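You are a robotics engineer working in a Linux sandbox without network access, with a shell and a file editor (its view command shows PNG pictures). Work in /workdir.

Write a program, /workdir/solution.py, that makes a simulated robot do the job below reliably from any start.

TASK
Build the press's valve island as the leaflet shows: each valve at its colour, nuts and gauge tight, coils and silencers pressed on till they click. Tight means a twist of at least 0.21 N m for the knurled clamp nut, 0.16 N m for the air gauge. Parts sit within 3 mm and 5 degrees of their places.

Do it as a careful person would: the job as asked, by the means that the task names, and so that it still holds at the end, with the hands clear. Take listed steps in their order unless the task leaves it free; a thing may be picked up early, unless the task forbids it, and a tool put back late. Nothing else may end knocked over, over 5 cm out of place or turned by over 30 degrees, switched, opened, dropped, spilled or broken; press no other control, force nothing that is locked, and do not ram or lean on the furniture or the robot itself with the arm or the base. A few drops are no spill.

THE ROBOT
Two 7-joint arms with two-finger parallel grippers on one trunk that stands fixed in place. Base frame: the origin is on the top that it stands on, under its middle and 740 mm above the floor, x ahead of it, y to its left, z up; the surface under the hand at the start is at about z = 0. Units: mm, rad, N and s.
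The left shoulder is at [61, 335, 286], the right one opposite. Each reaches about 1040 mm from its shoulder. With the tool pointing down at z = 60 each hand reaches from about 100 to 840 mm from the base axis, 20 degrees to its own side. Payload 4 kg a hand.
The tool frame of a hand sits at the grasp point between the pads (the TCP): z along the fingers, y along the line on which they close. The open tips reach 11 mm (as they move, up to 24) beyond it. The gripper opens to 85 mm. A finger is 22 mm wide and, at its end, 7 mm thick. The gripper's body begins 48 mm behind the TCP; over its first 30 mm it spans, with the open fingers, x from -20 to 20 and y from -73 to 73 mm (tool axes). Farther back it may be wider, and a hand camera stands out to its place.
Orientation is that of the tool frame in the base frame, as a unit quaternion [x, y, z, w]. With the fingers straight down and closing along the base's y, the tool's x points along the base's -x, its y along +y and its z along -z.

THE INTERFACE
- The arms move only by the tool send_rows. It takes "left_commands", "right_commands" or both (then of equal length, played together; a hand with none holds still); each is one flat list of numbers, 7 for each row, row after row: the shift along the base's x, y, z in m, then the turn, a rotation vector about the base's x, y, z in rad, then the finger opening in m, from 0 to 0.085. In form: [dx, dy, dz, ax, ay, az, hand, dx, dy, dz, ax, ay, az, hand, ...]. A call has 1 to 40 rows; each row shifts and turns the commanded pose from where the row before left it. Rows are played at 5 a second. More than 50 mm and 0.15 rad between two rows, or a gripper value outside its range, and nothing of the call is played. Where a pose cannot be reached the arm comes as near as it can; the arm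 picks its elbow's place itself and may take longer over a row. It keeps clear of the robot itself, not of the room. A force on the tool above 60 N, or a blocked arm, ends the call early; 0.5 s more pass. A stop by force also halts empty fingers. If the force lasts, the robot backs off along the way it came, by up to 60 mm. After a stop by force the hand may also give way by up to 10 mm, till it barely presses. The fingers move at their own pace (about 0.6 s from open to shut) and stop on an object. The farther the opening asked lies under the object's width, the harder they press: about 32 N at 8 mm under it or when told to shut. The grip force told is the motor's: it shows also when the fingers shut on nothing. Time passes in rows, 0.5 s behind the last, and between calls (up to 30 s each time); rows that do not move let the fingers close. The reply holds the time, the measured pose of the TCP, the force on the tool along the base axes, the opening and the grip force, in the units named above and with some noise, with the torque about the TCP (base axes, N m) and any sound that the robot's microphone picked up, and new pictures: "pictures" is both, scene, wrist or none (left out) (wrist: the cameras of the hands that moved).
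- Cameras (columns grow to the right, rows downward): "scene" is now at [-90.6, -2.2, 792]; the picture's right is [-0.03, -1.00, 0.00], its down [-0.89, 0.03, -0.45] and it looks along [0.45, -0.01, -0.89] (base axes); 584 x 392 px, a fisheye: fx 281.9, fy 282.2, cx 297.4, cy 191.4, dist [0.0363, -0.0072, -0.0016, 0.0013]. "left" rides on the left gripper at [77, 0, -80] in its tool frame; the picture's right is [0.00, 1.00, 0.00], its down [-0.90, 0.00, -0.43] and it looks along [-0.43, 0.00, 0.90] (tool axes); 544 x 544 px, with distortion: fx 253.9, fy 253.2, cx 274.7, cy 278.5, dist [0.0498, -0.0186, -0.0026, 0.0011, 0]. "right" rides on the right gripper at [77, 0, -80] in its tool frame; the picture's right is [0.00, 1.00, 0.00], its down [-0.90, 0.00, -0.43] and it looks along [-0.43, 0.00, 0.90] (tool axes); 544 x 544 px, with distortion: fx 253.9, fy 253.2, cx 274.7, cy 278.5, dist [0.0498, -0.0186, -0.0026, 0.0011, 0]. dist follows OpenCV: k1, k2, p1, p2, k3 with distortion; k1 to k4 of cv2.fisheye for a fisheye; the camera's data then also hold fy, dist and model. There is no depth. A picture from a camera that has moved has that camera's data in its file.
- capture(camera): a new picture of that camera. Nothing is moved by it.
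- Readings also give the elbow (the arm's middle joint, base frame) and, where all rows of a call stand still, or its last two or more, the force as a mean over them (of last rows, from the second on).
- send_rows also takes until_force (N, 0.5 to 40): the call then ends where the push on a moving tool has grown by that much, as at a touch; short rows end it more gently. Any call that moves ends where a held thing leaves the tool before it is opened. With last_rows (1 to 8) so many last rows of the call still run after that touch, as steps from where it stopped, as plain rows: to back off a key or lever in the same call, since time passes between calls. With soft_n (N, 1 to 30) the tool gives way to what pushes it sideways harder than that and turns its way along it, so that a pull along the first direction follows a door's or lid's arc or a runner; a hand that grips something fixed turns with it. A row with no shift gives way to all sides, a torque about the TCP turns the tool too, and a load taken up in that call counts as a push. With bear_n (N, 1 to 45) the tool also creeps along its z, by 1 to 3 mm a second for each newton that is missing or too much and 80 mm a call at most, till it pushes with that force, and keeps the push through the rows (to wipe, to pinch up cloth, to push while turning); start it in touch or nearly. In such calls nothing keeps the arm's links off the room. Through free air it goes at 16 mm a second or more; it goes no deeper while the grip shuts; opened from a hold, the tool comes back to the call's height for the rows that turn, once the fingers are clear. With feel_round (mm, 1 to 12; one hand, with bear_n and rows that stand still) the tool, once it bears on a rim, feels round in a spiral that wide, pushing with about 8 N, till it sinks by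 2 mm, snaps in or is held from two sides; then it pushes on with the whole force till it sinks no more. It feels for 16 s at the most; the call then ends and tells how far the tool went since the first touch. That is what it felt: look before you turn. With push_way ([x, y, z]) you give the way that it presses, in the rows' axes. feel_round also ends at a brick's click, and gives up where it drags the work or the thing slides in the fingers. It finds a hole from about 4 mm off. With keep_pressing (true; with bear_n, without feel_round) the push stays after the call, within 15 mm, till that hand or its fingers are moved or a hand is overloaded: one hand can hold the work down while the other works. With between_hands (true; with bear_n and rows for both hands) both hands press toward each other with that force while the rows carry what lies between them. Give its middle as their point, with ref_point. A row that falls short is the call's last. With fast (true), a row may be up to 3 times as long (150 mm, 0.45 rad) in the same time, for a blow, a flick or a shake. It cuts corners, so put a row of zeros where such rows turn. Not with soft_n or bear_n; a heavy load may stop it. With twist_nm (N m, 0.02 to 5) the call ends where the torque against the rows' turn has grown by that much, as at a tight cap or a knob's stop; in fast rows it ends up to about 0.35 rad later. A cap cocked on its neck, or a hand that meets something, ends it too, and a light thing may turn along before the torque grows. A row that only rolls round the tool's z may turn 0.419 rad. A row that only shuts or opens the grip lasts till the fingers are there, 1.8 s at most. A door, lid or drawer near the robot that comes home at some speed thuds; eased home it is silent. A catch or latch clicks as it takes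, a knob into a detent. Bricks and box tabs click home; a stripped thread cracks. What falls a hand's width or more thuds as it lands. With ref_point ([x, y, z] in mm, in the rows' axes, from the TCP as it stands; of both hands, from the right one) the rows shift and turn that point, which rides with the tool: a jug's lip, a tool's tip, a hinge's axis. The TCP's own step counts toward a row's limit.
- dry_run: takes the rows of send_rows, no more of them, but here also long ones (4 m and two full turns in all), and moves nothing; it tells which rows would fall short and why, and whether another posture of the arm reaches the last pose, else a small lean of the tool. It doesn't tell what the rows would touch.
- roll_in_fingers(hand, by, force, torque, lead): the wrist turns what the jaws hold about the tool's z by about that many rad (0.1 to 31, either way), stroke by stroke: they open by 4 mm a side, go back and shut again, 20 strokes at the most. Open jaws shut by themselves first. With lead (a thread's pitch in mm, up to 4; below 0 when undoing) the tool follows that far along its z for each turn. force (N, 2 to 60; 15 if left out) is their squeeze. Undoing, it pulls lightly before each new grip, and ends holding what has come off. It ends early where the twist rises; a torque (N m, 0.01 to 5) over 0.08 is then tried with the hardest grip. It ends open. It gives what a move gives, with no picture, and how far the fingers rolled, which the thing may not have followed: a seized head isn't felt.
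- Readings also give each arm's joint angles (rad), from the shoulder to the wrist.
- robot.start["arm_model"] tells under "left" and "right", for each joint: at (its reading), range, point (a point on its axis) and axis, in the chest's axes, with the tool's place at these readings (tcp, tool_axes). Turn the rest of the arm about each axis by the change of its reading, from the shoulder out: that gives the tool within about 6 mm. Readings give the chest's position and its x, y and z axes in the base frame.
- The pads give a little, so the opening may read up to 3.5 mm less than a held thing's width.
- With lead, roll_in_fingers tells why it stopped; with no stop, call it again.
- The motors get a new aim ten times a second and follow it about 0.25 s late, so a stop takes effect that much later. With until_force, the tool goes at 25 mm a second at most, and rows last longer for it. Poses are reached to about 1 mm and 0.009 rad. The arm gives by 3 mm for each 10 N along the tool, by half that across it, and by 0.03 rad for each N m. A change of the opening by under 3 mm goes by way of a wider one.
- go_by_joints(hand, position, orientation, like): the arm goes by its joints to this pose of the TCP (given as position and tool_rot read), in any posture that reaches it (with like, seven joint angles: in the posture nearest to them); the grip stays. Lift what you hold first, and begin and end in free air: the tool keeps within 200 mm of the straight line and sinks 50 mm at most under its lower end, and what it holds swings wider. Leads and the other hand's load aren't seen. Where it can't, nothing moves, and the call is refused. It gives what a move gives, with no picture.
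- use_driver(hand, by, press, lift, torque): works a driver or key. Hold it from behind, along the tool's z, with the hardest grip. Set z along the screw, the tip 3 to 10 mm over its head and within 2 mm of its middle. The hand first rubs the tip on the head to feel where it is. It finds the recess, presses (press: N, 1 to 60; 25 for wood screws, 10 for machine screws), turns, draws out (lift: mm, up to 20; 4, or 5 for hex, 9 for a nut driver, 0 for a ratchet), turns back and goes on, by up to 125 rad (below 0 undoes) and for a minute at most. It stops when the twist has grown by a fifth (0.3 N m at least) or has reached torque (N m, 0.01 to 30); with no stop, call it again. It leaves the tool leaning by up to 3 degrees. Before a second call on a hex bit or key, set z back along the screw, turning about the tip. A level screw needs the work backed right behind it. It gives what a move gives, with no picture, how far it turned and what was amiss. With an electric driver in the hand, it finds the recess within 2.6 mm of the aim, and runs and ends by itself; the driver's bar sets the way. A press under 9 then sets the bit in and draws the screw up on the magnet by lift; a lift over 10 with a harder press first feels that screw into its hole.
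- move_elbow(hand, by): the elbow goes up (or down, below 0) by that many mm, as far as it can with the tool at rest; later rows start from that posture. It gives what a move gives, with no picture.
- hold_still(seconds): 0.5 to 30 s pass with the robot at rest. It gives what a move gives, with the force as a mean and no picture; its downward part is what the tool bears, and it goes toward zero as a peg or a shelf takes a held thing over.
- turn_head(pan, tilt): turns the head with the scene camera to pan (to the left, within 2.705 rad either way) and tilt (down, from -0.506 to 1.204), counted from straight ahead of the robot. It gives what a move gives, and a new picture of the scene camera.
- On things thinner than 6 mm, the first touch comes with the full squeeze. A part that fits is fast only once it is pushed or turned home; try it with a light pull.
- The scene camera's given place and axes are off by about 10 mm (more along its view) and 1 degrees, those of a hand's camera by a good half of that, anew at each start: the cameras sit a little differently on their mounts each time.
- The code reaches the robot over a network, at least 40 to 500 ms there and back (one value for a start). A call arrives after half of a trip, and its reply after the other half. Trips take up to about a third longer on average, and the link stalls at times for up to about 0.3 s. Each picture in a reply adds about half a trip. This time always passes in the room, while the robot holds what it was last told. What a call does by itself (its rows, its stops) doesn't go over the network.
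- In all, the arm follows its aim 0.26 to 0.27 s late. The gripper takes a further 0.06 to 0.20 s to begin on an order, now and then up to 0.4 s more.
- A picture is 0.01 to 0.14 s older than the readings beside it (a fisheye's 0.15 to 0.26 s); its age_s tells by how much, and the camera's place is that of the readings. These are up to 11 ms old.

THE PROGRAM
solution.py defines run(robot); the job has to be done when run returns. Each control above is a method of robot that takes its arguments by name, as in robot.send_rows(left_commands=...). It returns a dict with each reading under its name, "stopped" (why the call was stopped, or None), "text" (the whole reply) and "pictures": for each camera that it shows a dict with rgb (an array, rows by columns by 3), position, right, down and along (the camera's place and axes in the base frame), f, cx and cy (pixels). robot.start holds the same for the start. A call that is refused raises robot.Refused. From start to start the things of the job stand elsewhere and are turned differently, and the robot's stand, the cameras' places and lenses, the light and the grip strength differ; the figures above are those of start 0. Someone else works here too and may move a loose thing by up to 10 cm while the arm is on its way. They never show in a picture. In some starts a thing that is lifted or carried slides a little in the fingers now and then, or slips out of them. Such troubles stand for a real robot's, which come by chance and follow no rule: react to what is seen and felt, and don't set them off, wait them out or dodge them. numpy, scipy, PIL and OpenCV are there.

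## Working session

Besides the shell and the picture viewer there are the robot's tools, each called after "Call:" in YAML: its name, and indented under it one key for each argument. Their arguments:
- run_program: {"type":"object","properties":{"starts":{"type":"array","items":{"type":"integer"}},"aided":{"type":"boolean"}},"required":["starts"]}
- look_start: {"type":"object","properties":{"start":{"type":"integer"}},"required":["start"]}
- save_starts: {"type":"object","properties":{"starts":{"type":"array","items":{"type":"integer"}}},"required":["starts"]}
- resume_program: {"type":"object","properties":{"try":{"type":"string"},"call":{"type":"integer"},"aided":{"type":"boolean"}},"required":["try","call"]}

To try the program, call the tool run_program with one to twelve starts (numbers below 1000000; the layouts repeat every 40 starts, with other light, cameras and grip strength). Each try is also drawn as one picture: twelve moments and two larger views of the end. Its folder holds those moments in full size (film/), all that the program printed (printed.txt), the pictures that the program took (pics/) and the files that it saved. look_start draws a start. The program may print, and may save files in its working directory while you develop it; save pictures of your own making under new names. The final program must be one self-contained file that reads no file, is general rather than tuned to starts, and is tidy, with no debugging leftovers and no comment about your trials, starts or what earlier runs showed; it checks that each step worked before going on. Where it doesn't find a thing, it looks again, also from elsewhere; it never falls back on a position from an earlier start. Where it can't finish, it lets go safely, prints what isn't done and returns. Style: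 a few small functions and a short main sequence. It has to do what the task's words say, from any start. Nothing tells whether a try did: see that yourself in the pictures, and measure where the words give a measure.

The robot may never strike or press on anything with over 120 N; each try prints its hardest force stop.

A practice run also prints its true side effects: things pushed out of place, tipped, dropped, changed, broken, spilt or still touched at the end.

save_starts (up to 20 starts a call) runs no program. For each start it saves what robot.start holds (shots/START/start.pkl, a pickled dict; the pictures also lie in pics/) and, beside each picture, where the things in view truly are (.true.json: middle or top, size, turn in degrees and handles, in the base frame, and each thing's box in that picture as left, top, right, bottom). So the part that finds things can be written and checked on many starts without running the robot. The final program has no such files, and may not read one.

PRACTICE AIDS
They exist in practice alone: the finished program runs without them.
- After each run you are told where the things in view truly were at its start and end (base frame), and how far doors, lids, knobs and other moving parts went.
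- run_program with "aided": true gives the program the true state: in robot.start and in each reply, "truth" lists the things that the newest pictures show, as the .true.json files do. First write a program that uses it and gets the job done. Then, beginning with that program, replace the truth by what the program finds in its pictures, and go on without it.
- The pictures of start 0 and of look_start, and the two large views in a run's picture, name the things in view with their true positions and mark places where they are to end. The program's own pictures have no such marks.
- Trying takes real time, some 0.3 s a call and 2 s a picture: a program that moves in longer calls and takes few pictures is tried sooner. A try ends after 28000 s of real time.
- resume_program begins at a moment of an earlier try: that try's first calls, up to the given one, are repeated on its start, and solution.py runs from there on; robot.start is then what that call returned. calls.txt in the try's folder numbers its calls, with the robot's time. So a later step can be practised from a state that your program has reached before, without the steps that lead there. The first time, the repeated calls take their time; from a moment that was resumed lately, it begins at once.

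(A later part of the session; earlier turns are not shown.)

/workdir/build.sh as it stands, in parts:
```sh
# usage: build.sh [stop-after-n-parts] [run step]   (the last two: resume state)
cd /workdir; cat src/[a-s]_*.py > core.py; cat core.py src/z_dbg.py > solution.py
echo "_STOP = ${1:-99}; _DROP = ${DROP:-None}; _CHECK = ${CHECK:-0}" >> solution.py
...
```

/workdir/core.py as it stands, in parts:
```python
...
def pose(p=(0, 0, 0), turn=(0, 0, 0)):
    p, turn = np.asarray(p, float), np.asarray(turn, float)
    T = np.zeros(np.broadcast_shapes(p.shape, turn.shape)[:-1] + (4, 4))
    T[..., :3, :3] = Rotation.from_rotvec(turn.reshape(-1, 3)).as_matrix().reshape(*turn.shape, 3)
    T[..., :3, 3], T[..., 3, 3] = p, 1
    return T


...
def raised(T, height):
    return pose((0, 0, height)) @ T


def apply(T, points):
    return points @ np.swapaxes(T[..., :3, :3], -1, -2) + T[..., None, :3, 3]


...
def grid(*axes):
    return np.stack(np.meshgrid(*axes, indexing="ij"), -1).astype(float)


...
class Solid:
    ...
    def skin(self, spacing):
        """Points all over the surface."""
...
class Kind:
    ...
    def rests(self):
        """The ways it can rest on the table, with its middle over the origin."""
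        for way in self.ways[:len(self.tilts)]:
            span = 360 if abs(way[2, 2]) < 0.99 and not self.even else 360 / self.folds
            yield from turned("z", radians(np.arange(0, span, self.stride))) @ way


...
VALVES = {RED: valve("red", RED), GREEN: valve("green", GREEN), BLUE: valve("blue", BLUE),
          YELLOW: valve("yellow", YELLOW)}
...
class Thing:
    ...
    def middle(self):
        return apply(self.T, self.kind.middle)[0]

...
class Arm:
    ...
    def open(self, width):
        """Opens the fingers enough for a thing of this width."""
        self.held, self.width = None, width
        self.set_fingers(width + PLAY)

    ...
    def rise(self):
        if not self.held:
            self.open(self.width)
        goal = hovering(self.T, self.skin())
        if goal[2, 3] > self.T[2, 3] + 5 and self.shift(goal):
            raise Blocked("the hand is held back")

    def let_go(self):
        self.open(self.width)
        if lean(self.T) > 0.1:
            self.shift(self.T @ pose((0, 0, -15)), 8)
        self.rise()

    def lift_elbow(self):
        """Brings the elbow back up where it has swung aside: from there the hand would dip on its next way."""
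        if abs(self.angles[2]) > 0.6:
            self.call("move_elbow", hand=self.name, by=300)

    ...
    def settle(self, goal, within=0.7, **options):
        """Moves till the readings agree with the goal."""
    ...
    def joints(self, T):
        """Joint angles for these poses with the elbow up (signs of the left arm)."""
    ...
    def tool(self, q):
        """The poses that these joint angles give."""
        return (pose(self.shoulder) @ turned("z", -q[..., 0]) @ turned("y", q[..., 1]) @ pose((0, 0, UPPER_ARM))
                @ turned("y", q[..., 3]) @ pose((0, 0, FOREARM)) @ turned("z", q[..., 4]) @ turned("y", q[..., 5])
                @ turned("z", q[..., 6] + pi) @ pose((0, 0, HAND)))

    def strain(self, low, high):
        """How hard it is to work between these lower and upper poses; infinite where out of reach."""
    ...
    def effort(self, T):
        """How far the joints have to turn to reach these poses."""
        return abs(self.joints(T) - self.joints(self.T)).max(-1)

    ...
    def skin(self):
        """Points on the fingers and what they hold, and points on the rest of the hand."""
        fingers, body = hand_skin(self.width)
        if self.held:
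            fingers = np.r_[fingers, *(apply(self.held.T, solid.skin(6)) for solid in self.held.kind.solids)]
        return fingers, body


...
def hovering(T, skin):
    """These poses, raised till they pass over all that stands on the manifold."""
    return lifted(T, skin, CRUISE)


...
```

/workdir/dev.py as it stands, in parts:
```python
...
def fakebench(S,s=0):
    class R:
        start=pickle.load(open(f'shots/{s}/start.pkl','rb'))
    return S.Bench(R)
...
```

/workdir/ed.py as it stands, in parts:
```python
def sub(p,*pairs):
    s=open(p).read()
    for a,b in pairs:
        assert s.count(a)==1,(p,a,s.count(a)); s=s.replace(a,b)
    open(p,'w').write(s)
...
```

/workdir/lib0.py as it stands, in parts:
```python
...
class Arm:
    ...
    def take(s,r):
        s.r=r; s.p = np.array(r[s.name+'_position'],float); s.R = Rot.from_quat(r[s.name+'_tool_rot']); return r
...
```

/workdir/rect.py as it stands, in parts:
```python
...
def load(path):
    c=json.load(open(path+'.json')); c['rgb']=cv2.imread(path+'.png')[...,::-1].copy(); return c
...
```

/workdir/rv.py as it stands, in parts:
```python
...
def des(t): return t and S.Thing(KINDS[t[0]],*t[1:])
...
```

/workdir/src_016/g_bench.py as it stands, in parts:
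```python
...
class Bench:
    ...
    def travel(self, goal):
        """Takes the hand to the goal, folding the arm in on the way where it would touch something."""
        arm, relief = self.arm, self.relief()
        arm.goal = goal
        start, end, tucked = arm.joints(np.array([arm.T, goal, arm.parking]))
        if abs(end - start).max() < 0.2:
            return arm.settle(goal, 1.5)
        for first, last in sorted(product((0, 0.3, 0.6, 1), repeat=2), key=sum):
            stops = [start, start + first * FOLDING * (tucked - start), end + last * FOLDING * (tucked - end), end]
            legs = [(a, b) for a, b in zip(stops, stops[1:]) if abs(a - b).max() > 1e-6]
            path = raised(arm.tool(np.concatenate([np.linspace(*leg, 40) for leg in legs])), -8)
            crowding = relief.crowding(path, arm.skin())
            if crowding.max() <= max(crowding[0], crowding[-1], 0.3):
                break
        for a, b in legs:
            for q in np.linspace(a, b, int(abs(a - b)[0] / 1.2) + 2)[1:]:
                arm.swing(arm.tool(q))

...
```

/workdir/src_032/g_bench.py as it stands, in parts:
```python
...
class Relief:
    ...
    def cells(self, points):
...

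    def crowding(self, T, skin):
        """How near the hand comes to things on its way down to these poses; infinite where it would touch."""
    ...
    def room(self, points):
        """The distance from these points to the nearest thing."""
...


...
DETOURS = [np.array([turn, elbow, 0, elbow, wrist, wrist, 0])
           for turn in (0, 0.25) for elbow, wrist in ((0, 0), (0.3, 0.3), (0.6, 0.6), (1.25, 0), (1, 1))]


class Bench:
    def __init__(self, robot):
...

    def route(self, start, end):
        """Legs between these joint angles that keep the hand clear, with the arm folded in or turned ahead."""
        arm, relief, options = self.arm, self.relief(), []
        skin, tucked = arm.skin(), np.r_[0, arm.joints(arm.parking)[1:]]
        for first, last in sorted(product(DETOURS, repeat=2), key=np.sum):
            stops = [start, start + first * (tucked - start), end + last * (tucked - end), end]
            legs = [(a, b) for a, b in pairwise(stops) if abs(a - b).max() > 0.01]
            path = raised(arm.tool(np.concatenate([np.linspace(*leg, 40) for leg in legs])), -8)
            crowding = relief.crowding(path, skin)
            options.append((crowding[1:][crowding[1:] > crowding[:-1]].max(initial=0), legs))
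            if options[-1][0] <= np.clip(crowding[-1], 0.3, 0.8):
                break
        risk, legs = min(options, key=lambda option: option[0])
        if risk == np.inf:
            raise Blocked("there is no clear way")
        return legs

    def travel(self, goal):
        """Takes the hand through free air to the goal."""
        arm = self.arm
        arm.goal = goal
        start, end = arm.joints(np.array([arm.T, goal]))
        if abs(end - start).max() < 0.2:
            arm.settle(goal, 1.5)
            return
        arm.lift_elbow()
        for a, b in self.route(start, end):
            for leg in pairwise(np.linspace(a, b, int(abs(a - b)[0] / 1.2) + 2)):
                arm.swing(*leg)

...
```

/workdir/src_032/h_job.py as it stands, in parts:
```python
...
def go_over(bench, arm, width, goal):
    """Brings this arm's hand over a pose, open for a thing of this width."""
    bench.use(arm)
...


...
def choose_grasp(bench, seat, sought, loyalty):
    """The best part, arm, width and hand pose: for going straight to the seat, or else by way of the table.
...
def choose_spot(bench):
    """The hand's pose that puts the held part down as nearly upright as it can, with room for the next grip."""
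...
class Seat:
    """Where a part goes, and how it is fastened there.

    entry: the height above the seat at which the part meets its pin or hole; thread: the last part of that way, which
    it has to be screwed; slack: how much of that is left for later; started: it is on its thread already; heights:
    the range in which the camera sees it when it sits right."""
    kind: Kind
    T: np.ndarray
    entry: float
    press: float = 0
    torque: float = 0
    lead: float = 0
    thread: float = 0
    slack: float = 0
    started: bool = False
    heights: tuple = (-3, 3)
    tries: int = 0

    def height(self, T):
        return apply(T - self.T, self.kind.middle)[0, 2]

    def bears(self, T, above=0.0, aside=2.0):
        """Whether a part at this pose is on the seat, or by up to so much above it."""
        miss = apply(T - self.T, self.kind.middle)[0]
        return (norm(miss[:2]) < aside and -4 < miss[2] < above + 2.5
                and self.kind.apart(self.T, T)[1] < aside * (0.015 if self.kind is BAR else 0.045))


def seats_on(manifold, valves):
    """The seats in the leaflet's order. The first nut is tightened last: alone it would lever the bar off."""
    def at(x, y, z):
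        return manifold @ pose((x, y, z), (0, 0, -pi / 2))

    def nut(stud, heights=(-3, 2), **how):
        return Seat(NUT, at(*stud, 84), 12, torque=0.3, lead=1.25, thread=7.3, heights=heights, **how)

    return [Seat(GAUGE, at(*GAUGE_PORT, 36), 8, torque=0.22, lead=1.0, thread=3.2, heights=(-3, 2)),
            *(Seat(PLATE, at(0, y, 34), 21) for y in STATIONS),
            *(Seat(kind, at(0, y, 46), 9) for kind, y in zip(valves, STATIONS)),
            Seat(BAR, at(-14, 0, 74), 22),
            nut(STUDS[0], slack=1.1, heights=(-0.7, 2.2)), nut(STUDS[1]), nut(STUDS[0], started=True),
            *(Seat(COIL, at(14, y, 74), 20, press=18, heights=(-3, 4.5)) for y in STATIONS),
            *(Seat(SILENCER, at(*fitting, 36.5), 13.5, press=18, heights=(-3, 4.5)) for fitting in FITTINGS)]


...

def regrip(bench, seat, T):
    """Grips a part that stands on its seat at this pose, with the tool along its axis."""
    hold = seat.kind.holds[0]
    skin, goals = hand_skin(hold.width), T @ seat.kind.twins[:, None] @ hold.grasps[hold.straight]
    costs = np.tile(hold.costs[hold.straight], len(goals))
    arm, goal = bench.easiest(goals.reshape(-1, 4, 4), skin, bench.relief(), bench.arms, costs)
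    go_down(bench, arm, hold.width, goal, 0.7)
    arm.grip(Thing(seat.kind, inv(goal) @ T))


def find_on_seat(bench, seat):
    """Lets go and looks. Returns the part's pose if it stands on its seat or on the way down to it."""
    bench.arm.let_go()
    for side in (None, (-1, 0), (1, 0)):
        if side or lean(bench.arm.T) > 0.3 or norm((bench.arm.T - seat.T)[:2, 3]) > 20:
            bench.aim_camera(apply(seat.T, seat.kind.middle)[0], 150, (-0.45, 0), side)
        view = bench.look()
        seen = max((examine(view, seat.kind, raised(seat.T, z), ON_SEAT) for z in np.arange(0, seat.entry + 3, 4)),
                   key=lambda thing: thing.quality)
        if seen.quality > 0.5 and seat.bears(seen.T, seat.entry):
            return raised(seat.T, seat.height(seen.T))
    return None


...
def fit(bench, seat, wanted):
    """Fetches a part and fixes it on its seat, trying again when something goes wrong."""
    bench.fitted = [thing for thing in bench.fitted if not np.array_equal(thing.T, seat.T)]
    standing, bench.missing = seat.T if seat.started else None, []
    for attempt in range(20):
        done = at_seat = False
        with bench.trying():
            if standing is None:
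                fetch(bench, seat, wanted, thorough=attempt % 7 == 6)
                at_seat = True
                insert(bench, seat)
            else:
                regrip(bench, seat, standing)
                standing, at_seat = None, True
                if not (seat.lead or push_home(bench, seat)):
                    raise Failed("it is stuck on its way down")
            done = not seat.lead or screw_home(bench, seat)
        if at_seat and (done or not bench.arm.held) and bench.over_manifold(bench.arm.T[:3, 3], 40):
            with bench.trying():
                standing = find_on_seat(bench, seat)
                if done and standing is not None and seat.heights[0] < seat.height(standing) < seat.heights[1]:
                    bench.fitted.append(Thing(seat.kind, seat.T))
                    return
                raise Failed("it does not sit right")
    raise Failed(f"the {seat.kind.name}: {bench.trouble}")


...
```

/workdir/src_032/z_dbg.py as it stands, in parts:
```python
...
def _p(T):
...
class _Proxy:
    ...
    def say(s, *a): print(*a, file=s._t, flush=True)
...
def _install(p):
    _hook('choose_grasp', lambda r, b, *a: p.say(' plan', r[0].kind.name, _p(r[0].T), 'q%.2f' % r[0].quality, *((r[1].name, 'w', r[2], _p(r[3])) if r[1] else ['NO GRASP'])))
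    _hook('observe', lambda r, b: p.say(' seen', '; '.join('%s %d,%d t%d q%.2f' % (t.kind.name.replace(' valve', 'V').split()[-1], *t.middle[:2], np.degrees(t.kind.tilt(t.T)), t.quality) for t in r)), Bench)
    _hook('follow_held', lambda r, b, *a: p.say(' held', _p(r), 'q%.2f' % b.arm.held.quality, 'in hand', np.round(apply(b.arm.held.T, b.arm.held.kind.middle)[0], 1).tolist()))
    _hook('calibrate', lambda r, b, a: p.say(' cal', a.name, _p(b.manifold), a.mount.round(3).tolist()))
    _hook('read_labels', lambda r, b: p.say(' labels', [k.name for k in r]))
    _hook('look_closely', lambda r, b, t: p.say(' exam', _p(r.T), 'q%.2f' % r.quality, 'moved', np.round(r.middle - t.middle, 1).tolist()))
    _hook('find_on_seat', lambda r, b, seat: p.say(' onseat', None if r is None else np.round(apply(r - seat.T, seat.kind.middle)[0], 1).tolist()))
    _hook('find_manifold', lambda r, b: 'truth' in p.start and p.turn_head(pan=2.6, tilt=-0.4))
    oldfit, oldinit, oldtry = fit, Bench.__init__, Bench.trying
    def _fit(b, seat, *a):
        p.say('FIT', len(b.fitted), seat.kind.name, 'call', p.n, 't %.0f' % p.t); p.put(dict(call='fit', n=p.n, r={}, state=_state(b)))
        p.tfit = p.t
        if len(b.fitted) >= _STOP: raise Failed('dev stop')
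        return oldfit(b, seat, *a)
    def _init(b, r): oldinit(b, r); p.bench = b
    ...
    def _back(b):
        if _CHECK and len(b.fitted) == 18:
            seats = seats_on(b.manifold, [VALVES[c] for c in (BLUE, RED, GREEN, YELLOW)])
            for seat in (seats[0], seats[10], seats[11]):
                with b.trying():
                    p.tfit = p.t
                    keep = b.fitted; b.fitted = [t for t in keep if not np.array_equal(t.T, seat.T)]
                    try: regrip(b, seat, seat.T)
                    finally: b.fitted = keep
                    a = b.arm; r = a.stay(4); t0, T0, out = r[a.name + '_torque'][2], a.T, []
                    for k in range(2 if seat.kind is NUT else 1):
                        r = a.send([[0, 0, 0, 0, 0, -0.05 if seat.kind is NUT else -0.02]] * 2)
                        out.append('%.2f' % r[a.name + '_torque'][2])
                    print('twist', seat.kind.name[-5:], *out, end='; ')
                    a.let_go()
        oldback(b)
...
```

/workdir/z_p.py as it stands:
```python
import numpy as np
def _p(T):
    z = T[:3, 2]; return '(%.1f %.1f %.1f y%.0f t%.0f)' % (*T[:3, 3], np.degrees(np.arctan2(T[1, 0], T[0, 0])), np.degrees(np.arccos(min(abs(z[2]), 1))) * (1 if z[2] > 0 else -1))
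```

```bash
cd /workdir; cat > t70.py <<'E'
"did the leaflet or the rack move during a try? compares film frames"
import cv2,glob,sys,numpy as np
for d in sorted(sum((glob.glob('runs/'+p) for p in sys.argv[1:]),[])):
    f=sorted(glob.glob(d+'/film/*.png'))
    if len(f)<12: continue
    ims=[cv2.cvtColor(cv2.imread(x),cv2.COLOR_BGR2GRAY) for x in f[1:]]
    last=ims[-1]; m=np.zeros_like(last); m[10:115,180:470]=1
    p=cv2.goodFeaturesToTrack(last,80,0.03,4,mask=m); out=[]
    for im in ims[:-1]:
        q,ok,err=cv2.calcOpticalFlowPyrLK(last,im,p,None,winSize=(11,11),maxLevel=2)
        g=(ok[:,0]>0)&(err[:,0]<12)
        out.append(np.median(np.linalg.norm((q-p)[g,0],axis=1)) if g.sum()>15 else np.nan)
    if not np.nanmax(out)<0.4 or np.isnan(out[:3]).all(): print(d,np.round(out,1))
E
python3 t70.py '02[4-9]_*' '03*_*'
```

```text
runs/027_start43 [nan nan 0.3 0.3 0.5 0.3 0.3 nan 0.4 0.4]
runs/029_start129 [0.3 nan 0.2 nan 0.2 nan 0.2 nan 0.3 0.4]
runs/032_start122 [20.  20.6 20.1 20.1 20.4  nan  nan  nan  nan  nan]
```

```bash
cd /workdir; cat src/a_geom.py; cat t54.py; cat dev.py | head -60
```

```text
"""Builds the valve island: finds each part with the hand cameras, fits it, and checks that it sits."""
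import re
from contextlib import contextmanager
from dataclasses import dataclass, replace
from functools import cache, partial
from itertools import pairwise, permutations, product

import cv2
import numpy as np
from numpy import pi, radians
from numpy.linalg import inv, norm
from scipy.optimize import least_squares
from scipy.spatial.transform import Rotation


class Failed(Exception):
    """A step did not work."""


class Blocked(Failed):
    """The hand could not work at the pose that was chosen."""


class Lost(Failed):
    """A part has to be looked for anew, beginning near a point."""

    def __init__(self, why, near):
        super().__init__(why)
        self.near = near


# ---------------------------------------------------------------- poses (4 x 4, mm)

def pose(p=(0, 0, 0), turn=(0, 0, 0)):
    p, turn = np.asarray(p, float), np.asarray(turn, float)
    T = np.zeros(np.broadcast_shapes(p.shape, turn.shape)[:-1] + (4, 4))
    T[..., :3, :3] = Rotation.from_rotvec(turn.reshape(-1, 3)).as_matrix().reshape(*turn.shape, 3)
    T[..., :3, 3], T[..., 3, 3] = p, 1
    return T


def turned(axis, angle):
    return pose(turn=np.multiply.outer(angle, np.eye(3)["xyz".index(axis)]))


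def raised(T, height):
    return pose((0, 0, height)) @ T


def apply(T, points):
    return points @ np.swapaxes(T[..., :3, :3], -1, -2) + T[..., None, :3, 3]


def step(a, b):
    """Shift and rotation vector, in base axes, from pose a to pose b."""
    return np.r_[b[:3, 3] - a[:3, 3], Rotation.from_matrix(b[:3, :3] @ a[:3, :3].T).as_rotvec()]


def grid(*axes):
    return np.stack(np.meshgrid(*axes, indexing="ij"), -1).astype(float)


DOWN = turned("y", pi)
YAWS = turned("z", np.arange(24) * pi / 12)
"random walks over the lookouts: can the arm always get away again?"
from rv import *
import pickle,collections
rng=np.random.default_rng(int(sys.argv[1])); cnt=collections.Counter()
import glob
for f in sorted(glob.glob('ds/021_*.pick'))[int(sys.argv[1])::3]:
    st=pickle.load(open(f,'rb'))[0]['state']; b=fakebench(S)
    b.manifold,b.leaflet,b.rack=st['manifold'],st['leaflet'],des(st['rack']); b.loose=[des(t) for t in st['loose']]
    R=b.relief(); b.relief=lambda without=None: R
    for a in b.arms:
        a.T=a.parking
        def swing(s,q,a=a): a.T=a.tool(q)
        def settle(g,*x,a=a): a.T=g
        a.swing,a.settle,a.set_fingers,a.lift_elbow=swing,settle,lambda o:None,lambda:None
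    P=S.apply(b.manifold,S.LOOKOUTS)
    for k in range(72):
        i=rng.integers(len(P)) if k>=48 else k%24; side=S.turned('z',rng.uniform(0,7))[:3,0]; was=(b.arm.name[0],b.arm.T[:3,3].round())
        try: b.aim_camera(P[i]+40*side,340,side=side[:2]/4); cnt['ok']+=1
        except S.Blocked: cnt['blocked']+=1; print(f[7:14],'blocked',*was,'->',b.arm.name[0],b.arm.goal[:3,3].round(),S.LOOKOUTS[i][:2]); continue
        except S.Failed: cnt['none']+=1; print(f[7:14],'none',P[i].round()); continue
        T=b.arm.T
        try: b.travel(b.arm.parking)
        except S.Blocked: cnt['STUCK']+=1; print(f[7:14],'STUCK',b.arm.name,T[:3,3].round(),b.arm.joints(T).round(2))
        b.arm.T=T
print(cnt)
import pickle, numpy as np, cv2, sys
from rect import grid as mont, save
def read(run):
    out=[]; f=open(f'runs/{run}/log.pkl','rb')
    while True:
        try: out.append(pickle.load(f))
        except Exception: return out
def pics(run):
    "list of (hand, reply) for the replies with pictures"
    return [(list(l['r']['pictures'])[0],l['r']) for l in read(run) if l['r'].get('pictures')]
def views(S,run):
    from scipy.spatial.transform import Rotation
    V=[]
    for h,r in pics(run):
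        if h=='scene': v=S.View(r['pictures'][h])
        else: v=S.View(r['pictures'][h],S.pose(r[h+'_position'],Rotation.from_quat(r[h+'_tool_rot']).as_rotvec()),r[h+'_finger_gap'])
        v.name=h; v.truth=r.get('truth'); v.reply=r; V.append(v)
    return V
if __name__=='__main__':
    P=pics(sys.argv[1]); cols=int(sys.argv[2]); sc=float(sys.argv[3]); ims=[]
    for i in map(int,sys.argv[4:]):
        h,r=P[i]; im=r['pictures'][h]['rgb']; im=im if h=='scene' else im[::-1,::-1]
        im=cv2.resize(im,None,fx=sc,fy=sc,interpolation=cv2.INTER_AREA); cv2.putText(im,str(i),(4,16),0,.6,(255,255,0),2); ims.append(im)
    save('pics/m.png',mont(ims,cols))
def calibrated(S,s):
    cal=pickle.load(open('cal13.pkl','rb')); V=views(S,f'013_start{s}')
    for v in V[1:]: v.remount(cal[s,v.name][1])
    return V,cal[s,'left'][0]
def alltruth(V,s=None):
    seen={}
    from lst import things
    for t in (things(s) if s is not None else [])+[t for v in V for t in v.truth or []]: seen[t['name'],tuple(t['centre'])]=t
    return list(seen.values())
def planeview(v,o,u,w,ur,wr,res,tick=10):
    a=np.arange(ur[0],ur[1],res); b=np.arange(wr[1],wr[0],-res); A,B=np.meshgrid(a,b)
    P=np.array(o,float)+A[...,None]*np.array(u,float)+B[...,None]*np.array(w,float)
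    im=np.clip(v.sample(v.rgb,P),0,255).astype(np.uint8)
    for t in range(int(np.ceil(ur[0]/tick))*tick,int(ur[1]),tick):
        x=int((t-ur[0])/res); cv2.putText(im,str(t),(x-8,im.shape[0]-4),0,.33,(255,255,0))
        for s in range(int(np.ceil(wr[0]/tick))*tick,int(wr[1]),tick): cv2.circle(im,(x,int((wr[1]-s)/res)),1,(255,0,255),-1)
    for t in range(int(np.ceil(wr[0]/tick))*tick,int(wr[1]),tick): cv2.putText(im,str(t),(0,int((wr[1]-t)/res)+4),0,.33,(255,255,0))
    return im
def draw(im,v,solids,T,col=(255,0,255),sc=1):
    import core as S
    for s in solids:
        h=cv2.convexHull(np.int32(16*(sc*(v.project(S.apply(T,s.corners))+.5)-.5))); cv2.polylines(im,[h],True,col,1,cv2.LINE_AA,4)
def colourmap(v):
    c=v.colours.clip(0,1); pal=np.array([[255,220,0],[255,0,0],[0,255,0],[0,0,255],[-90,-90,-90],[160,160,160]])
    return np.clip(90+c[...,:6]@pal-40*~v.free[...,None],0,255).astype(np.uint8)
def rgb8(v): return np.clip(v.rgb,0,255).astype(np.uint8)
def fakebench(S,s=0):
    class R:
        start=pickle.load(open(f'shots/{s}/start.pkl','rb'))
    return S.Bench(R)
def tname(t): return t.kind.name.split()[-1]
def describe(t,TR):
    m=min(TR,key=lambda u:np.linalg.norm(np.array(u['centre'])-t.middle)); d=t.middle-m['centre']
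    ok=all(w in m['name'] for w in t.kind.name.split()) and np.linalg.norm(d)<10 and abs(np.degrees(t.kind.tilt(t.T))-m['tilt'])<30
    yaw=np.degrees(np.arctan2(t.T[1,0],t.T[0,0])); per=360/t.kind.folds
    dy=(yaw-m['yaw']+per/2)%per-per/2
```

```bash
cd /workdir; python3 - <<'E'
from ed import sub
sub('src/g_bench.py',
('''           for turn in (0, 0.25) for elbow, wrist in ((0, 0), (0.3, 0.3), (0.6, 0.6), (1.25, 0), (1, 1))]
''','''           for turn in (0, 0.25) for elbow, wrist in ((0, 0), (0.3, 0.3), (0.6, 0.6), (1.25, 0), (1, 1))]
ESCAPES = grid(*[(0, -15, 15, -35, 35)] * 2, (0, 30, 80, 160)).reshape(-1, 3)
SAG = 8.0
'''),
('''    def route(self, start, end):
        """Legs between these joint angles that keep the hand clear, with the arm folded in or turned ahead."""
        arm, relief, options = self.arm, self.relief(), []
''','''    def back_off(self, relief):
        """Takes the hand straight away from what it nearly touches."""
        arm = self.arm
        arm.rise()
        T = pose(ESCAPES) @ arm.T
        costs = relief.crowding(raised(T, -SAG), arm.skin()) + norm(ESCAPES, axis=1) / 45
        if costs[0] > 0.3:
            arm.settle(T[np.argmin(costs + 5 * np.isinf(arm.strain(T, T)))], 2)

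    def route(self, start, end, relief):
        """Legs between these joint angles that keep the hand clear, with the arm folded in or turned ahead."""
        arm, options = self.arm, []
'''),
('for leg in legs])), -8)','for leg in legs])), -SAG)'),
('crowding[1:] > crowding[:-1]].max','crowding[1:] > crowding[:-1].clip(0, 1)].max'),
('''        start, end = arm.joints(np.array([arm.T, goal]))
        if abs(end - start).max() < 0.2:
            arm.settle(goal, 1.5)
            return
        arm.lift_elbow()
        for a, b in self.route(start, end):
''','''        if arm.effort(goal) < 0.2:
            arm.settle(goal, 1.5)
            return
        relief = self.relief()
        self.back_off(relief)
        arm.lift_elbow()
        for a, b in self.route(arm.joints(arm.T), arm.joints(goal), relief):
'''))
E
grep -n "effort" src/*.py; cat t64.py | head -40
```

```text
src/f_arm.py:166:    def effort(self, T):
src/g_bench.py:93:                         + 0.08 * arm.effort(high) + 0.3 * (arm is not self.arm) + 5 * self.failures(arm, low))
src/g_bench.py:139:        if arm.effort(goal) < 0.2:
from sim import *
import pickle,cv2,glob
from z_p import _p
K={k.name:k for k in S.PARTS}; ims=[]
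for f in sorted(glob.glob('stuck*.pkl')):
    b=fakebench(S); b.manifold,b.leaflet,L,F,name,T=pickle.load(open(f,'rb')); t=S.Thing(K[name],T)
    b.loose=[S.Thing(K[n],X) for n,X in L]+[t]; b.fitted=[S.Thing(K[n],X) for n,X in F]; b.rack=S.Thing(S.RACK,b.manifold@S.pose((80,-335,0)))
    for a in b.arms:
        a.T=a.parking; a.swing=lambda s,q,a=a: setattr(a,'T',a.tool(q)); a.settle=lambda T,*x,a=a,**k: setattr(a,'T',T); a.call=lambda *x,**k: None; a.shift=a.settle
    b.known=lambda k:[t]; seat=S.seats_on(b.manifold,[S.VALVES[c] for c in (S.BLUE,S.RED,S.GREEN,S.YELLOW)])[len(F)]
    r=b.relief(); m=r.maps[0]; c=np.int32(t.middle[:2]-r.CORNER); im=cv2.applyColorMap(np.uint8(np.sqrt(m[c[0]-150:c[0]+150,c[1]-150:c[1]+150][::-1,::-1].clip(0,150)/150)*255),cv2.COLORMAP_JET); cv2.putText(im,f[5:-4],(4,16),0,.55,(255,255,255),2); ims.append(im)
    _,a,w,G=S.choose_grasp(b,seat,None,0); res=a and (a.name,w,_p(G))
    try:
        if a: S.go_over(b,a,w,G); a.held=S.Thing(t.kind,S.inv(G)@t.T); b.loose.remove(t); a.T=S.hovering(G,a.skin()); b.travel(S.hovering(S.choose_spot(b),a.skin()))
        else: S.nudge(b,t); res='nudge '+b.arm.name+_p(b.arm.T)
    except S.Failed as e: res=(res,str(e))
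    print(f,t.middle.round(),res)
save('pics/m.png',mont(ims,4))
```

```bash
cd /workdir; python3 - <<'E'
from ed import sub
sub('src/g_bench.py',
('''        arm = self.arm
        arm.rise()
        T = pose(ESCAPES) @ arm.T
''','''        arm, T = self.arm, pose(ESCAPES) @ self.arm.T
'''),
('np.linspace(*leg, 40) for leg in legs])), -SAG)','np.linspace(*leg, 40) for leg in pairwise(stops)])), -SAG)'),
('''        arm = self.arm
        arm.goal = goal
        if arm.effort(goal) < 0.2:
            arm.settle(goal, 1.5)
            return
        relief = self.relief()
''','''        arm, relief = self.arm, self.relief()
        arm.goal = goal
        arm.rise()
        if arm.effort(goal) < 0.2 and relief.crowding(np.linspace(arm.T, goal, 8), arm.skin()).max() < np.inf:
            arm.settle(goal, 1.5)
            return
'''))
sub('src/h_job.py',
('heights: tuple = (-3, 3)','heights: tuple = (-5, 3)'),
('and -4 < miss[2] < above + 2.5','and -5 < miss[2] < above + 2.5'),
('def nut(stud, heights=(-3, 2)','def nut(stud, heights=(-5, 2)'),
('thread=3.2, heights=(-3, 2))','thread=3.2, heights=(-5, 2))'),
('20, press=18, heights=(-3, 4.5)','20, press=18, heights=(-5, 4.5)'),
('13.5, press=18, heights=(-3, 4.5)','13.5, press=18, heights=(-5, 4.5)'),
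('''def regrip(bench, seat, T):
    """Grips a part that stands on its seat at this pose, with the tool along its axis."""
    hold = seat.kind.holds[0]
''','''def regrip(bench, seat, height):
    """Grips a part that stands so high on its seat, with the tool along its axis."""
    hold, T = seat.kind.holds[0], raised(seat.T, max(height, 0))
'''),
('''def find_on_seat(bench, seat):
    """Lets go and looks. Returns the part's pose if it stands on its seat or on the way down to it."""
    bench.arm.let_go()
''','''def find_on_seat(bench, seat, done):
    """Lets go and looks, from more sides if a part that felt right looks wrong. Returns its height, if it is there."""
    bench.arm.let_go()
    heights = []
'''),
('''            return raised(seat.T, seat.height(seen.T))
    return None
''','''            heights.append(seat.height(seen.T))
            if not done or seat.suits(np.mean(heights)):
                break
    return np.mean(heights) if heights else None
'''),
('''    def bears(self, T''','''    def suits(self, height):
        return height is not None and self.heights[0] < height < self.heights[1]

    def bears(self, T'''),
('standing, bench.missing = seat.T if seat.started else None, []','height, bench.missing = 0 if seat.started else None, []'),
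('if standing is None:','if height is None:'),
('''regrip(bench, seat, standing)
                standing, at_seat''','''regrip(bench, seat, height)
                height, at_seat'''),
('''                standing = find_on_seat(bench, seat)
                if done and standing is not None and seat.heights[0] < seat.height(standing) < seat.heights[1]:
''','''                height = find_on_seat(bench, seat, done)
                if done and seat.suits(height):
'''))
sub('src/z_dbg.py',
("lambda r, b, seat: p.say(' onseat', None if r is None else np.round(apply(r - seat.T, seat.kind.middle)[0], 1).tolist())","lambda r, b, seat, d: p.say(' onseat', None if r is None else [0, 0, round(float(r), 1)])"),
("regrip(b, seat, seat.T)","regrip(b, seat, 0)"))
E
sh build.sh; cat > t71.py <<'E'
"parts near the leaflet, wall, mast: pick, then carry to the manifold; is any way blocked or touching?"
from rv import *
from z_p import _p
import pickle,collections,glob,time
rng=np.random.default_rng(int(sys.argv[1])); cnt=collections.Counter(); t0=time.time()
fs=sorted(glob.glob('ds/021_*.pick')); sts=[pickle.load(open(f,'rb'))[0]['state'] for f in fs]
while time.time()-t0<float(sys.argv[2]):
    st=sts[rng.integers(len(sts))]; b=fakebench(S)
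    b.manifold,b.leaflet,b.rack=st['manifold'],st['leaflet'],des(st['rack']); b.loose=[]
    seats=S.seats_on(b.manifold,[S.VALVES[c] for c in (S.BLUE,S.RED,S.GREEN,S.YELLOW)]); k=rng.choice([0,1,5,9,10,13,17]); seat=seats[k]
    b.fitted=[S.Thing(s.kind,s.T) for s in seats[:k]]
    R=b.relief(); tall=cv2.distanceTransform(np.uint8(R.maps[0]<130),cv2.DIST_L2,3)
    while True:
        T=S.pose((rng.uniform(100,750),rng.uniform(-450,550),0),(0,0,rng.uniform(0,7)))@(seat.kind.rests()[rng.integers(len(seat.kind.rests()))] if rng.random()<.3 or k in (0,17) else np.eye(4)); t=S.Thing(seat.kind,T)
        P=np.concatenate([S.apply(T,s.skin(6)) for s in t.kind.solids])
        if R.room(P).min()>1 and tall.take(R.cells(P)).min()<60: break
    b.loose=[t]; log=[]
    for a in b.arms:
        a.T=a.parking
        def swing(s,q,a=a): a.T=a.tool(q)
        def settle(g,*x,a=a,**kw):
            if x==(2,): log.append((g-a.T)[:3,3].round().tolist())
            a.T=g
        a.swing,a.settle,a.shift,a.set_fingers,a.lift_elbow=swing,settle,settle,lambda o:None,lambda:None
    res='nograsp'
    for attempt in range(4):
        _,a,w,G=S.choose_grasp(b,seat,None,0)
        if not a: break
        try: S.go_over(b,a,w,G); res='ok'; break
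        except S.Blocked: res='blocked'; b.shunned.append((a,G)); cnt['retry']+=1
    if res=='ok':
        a.held=S.Thing(t.kind,S.inv(G)@t.T); b.loose=[]; a.T=S.hovering(G,a.skin())
        try: b.travel(S.hovering(S.choose_spot(b),a.skin()))
        except S.Failed as e: res='STUCK '+str(e)
    cnt[res]+=1; cnt['backed']+=any(any(l) for l in log)
    if res not in('ok','nograsp') or any(max(map(abs,l))>35 for l in log): print(res,t.kind.name,t.middle.round(),a and (a.name,_p(G)),log)
print(cnt)
E
python3 t71.py 0 120 & python3 t71.py 1 120; wait; sed -i 's/a.swing,a.settle,a.set_fingers,a.lift_elbow=swing,settle,/a.shift,a.swing,a.settle,a.set_fingers,a.lift_elbow=settle,swing,settle,/' t54.py; python3 t54.py 0 | tail -12 & python3 t54.py 1 | tail -12; wait
```

```text
Counter({'ok': 288})
Counter({'ok': 288})Traceback (most recent call last):
  File "/workdir/t71.py", line 14, in <module>
    T=S.pose((rng.uniform(100,750),rng.uniform(-450,550),0),(0,0,rng.uniform(0,7)))@(seat.kind.rests()[rng.integers(len(seat.kind.rests()))] if rng.random()<.3 or k in (0,17) else np.eye(4)); t=S.Thing(seat.kind,T)
                                                                                                                    ~~~^^^^^^^^^^^^^^^^^^^
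TypeError: object of type 'generator' has no len()
Traceback (most recent call last):
  File "/workdir/t71.py", line 14, in <module>
    T=S.pose((rng.uniform(100,750),rng.uniform(-450,550),0),(0,0,rng.uniform(0,7)))@(seat.kind.rests()[rng.integers(len(seat.kind.rests()))] if rng.random()<.3 or k in (0,17) else np.eye(4)); t=S.Thing(seat.kind,T)
                                                                                                                    ~~~^^^^^^^^^^^^^^^^^^^
TypeError: object of type 'generator' has no len()
```

```bash
cd /workdir; sed -i 's/(seat.kind.rests()\[rng.integers(len(seat.kind.rests()))\]/(rng.choice(list(seat.kind.rests()))/' t71.py; python3 t71.py 0 120 > o0.txt & python3 t71.py 1 120 > o1.txt; wait; cat o0.txt o1.txt | cut -c1-200
```

```text
STUCK there is no clear way throttle plate [ 734. -369.    6.] ('right', '(723.5 -362.4 23.9 y-33 t-60)') []
Counter({'ok': 44, 'backed': 8, 'nograsp': 3, 'STUCK there is no clear way': 1})
Counter({'ok': 39, 'backed': 7, 'nograsp': 5})
```

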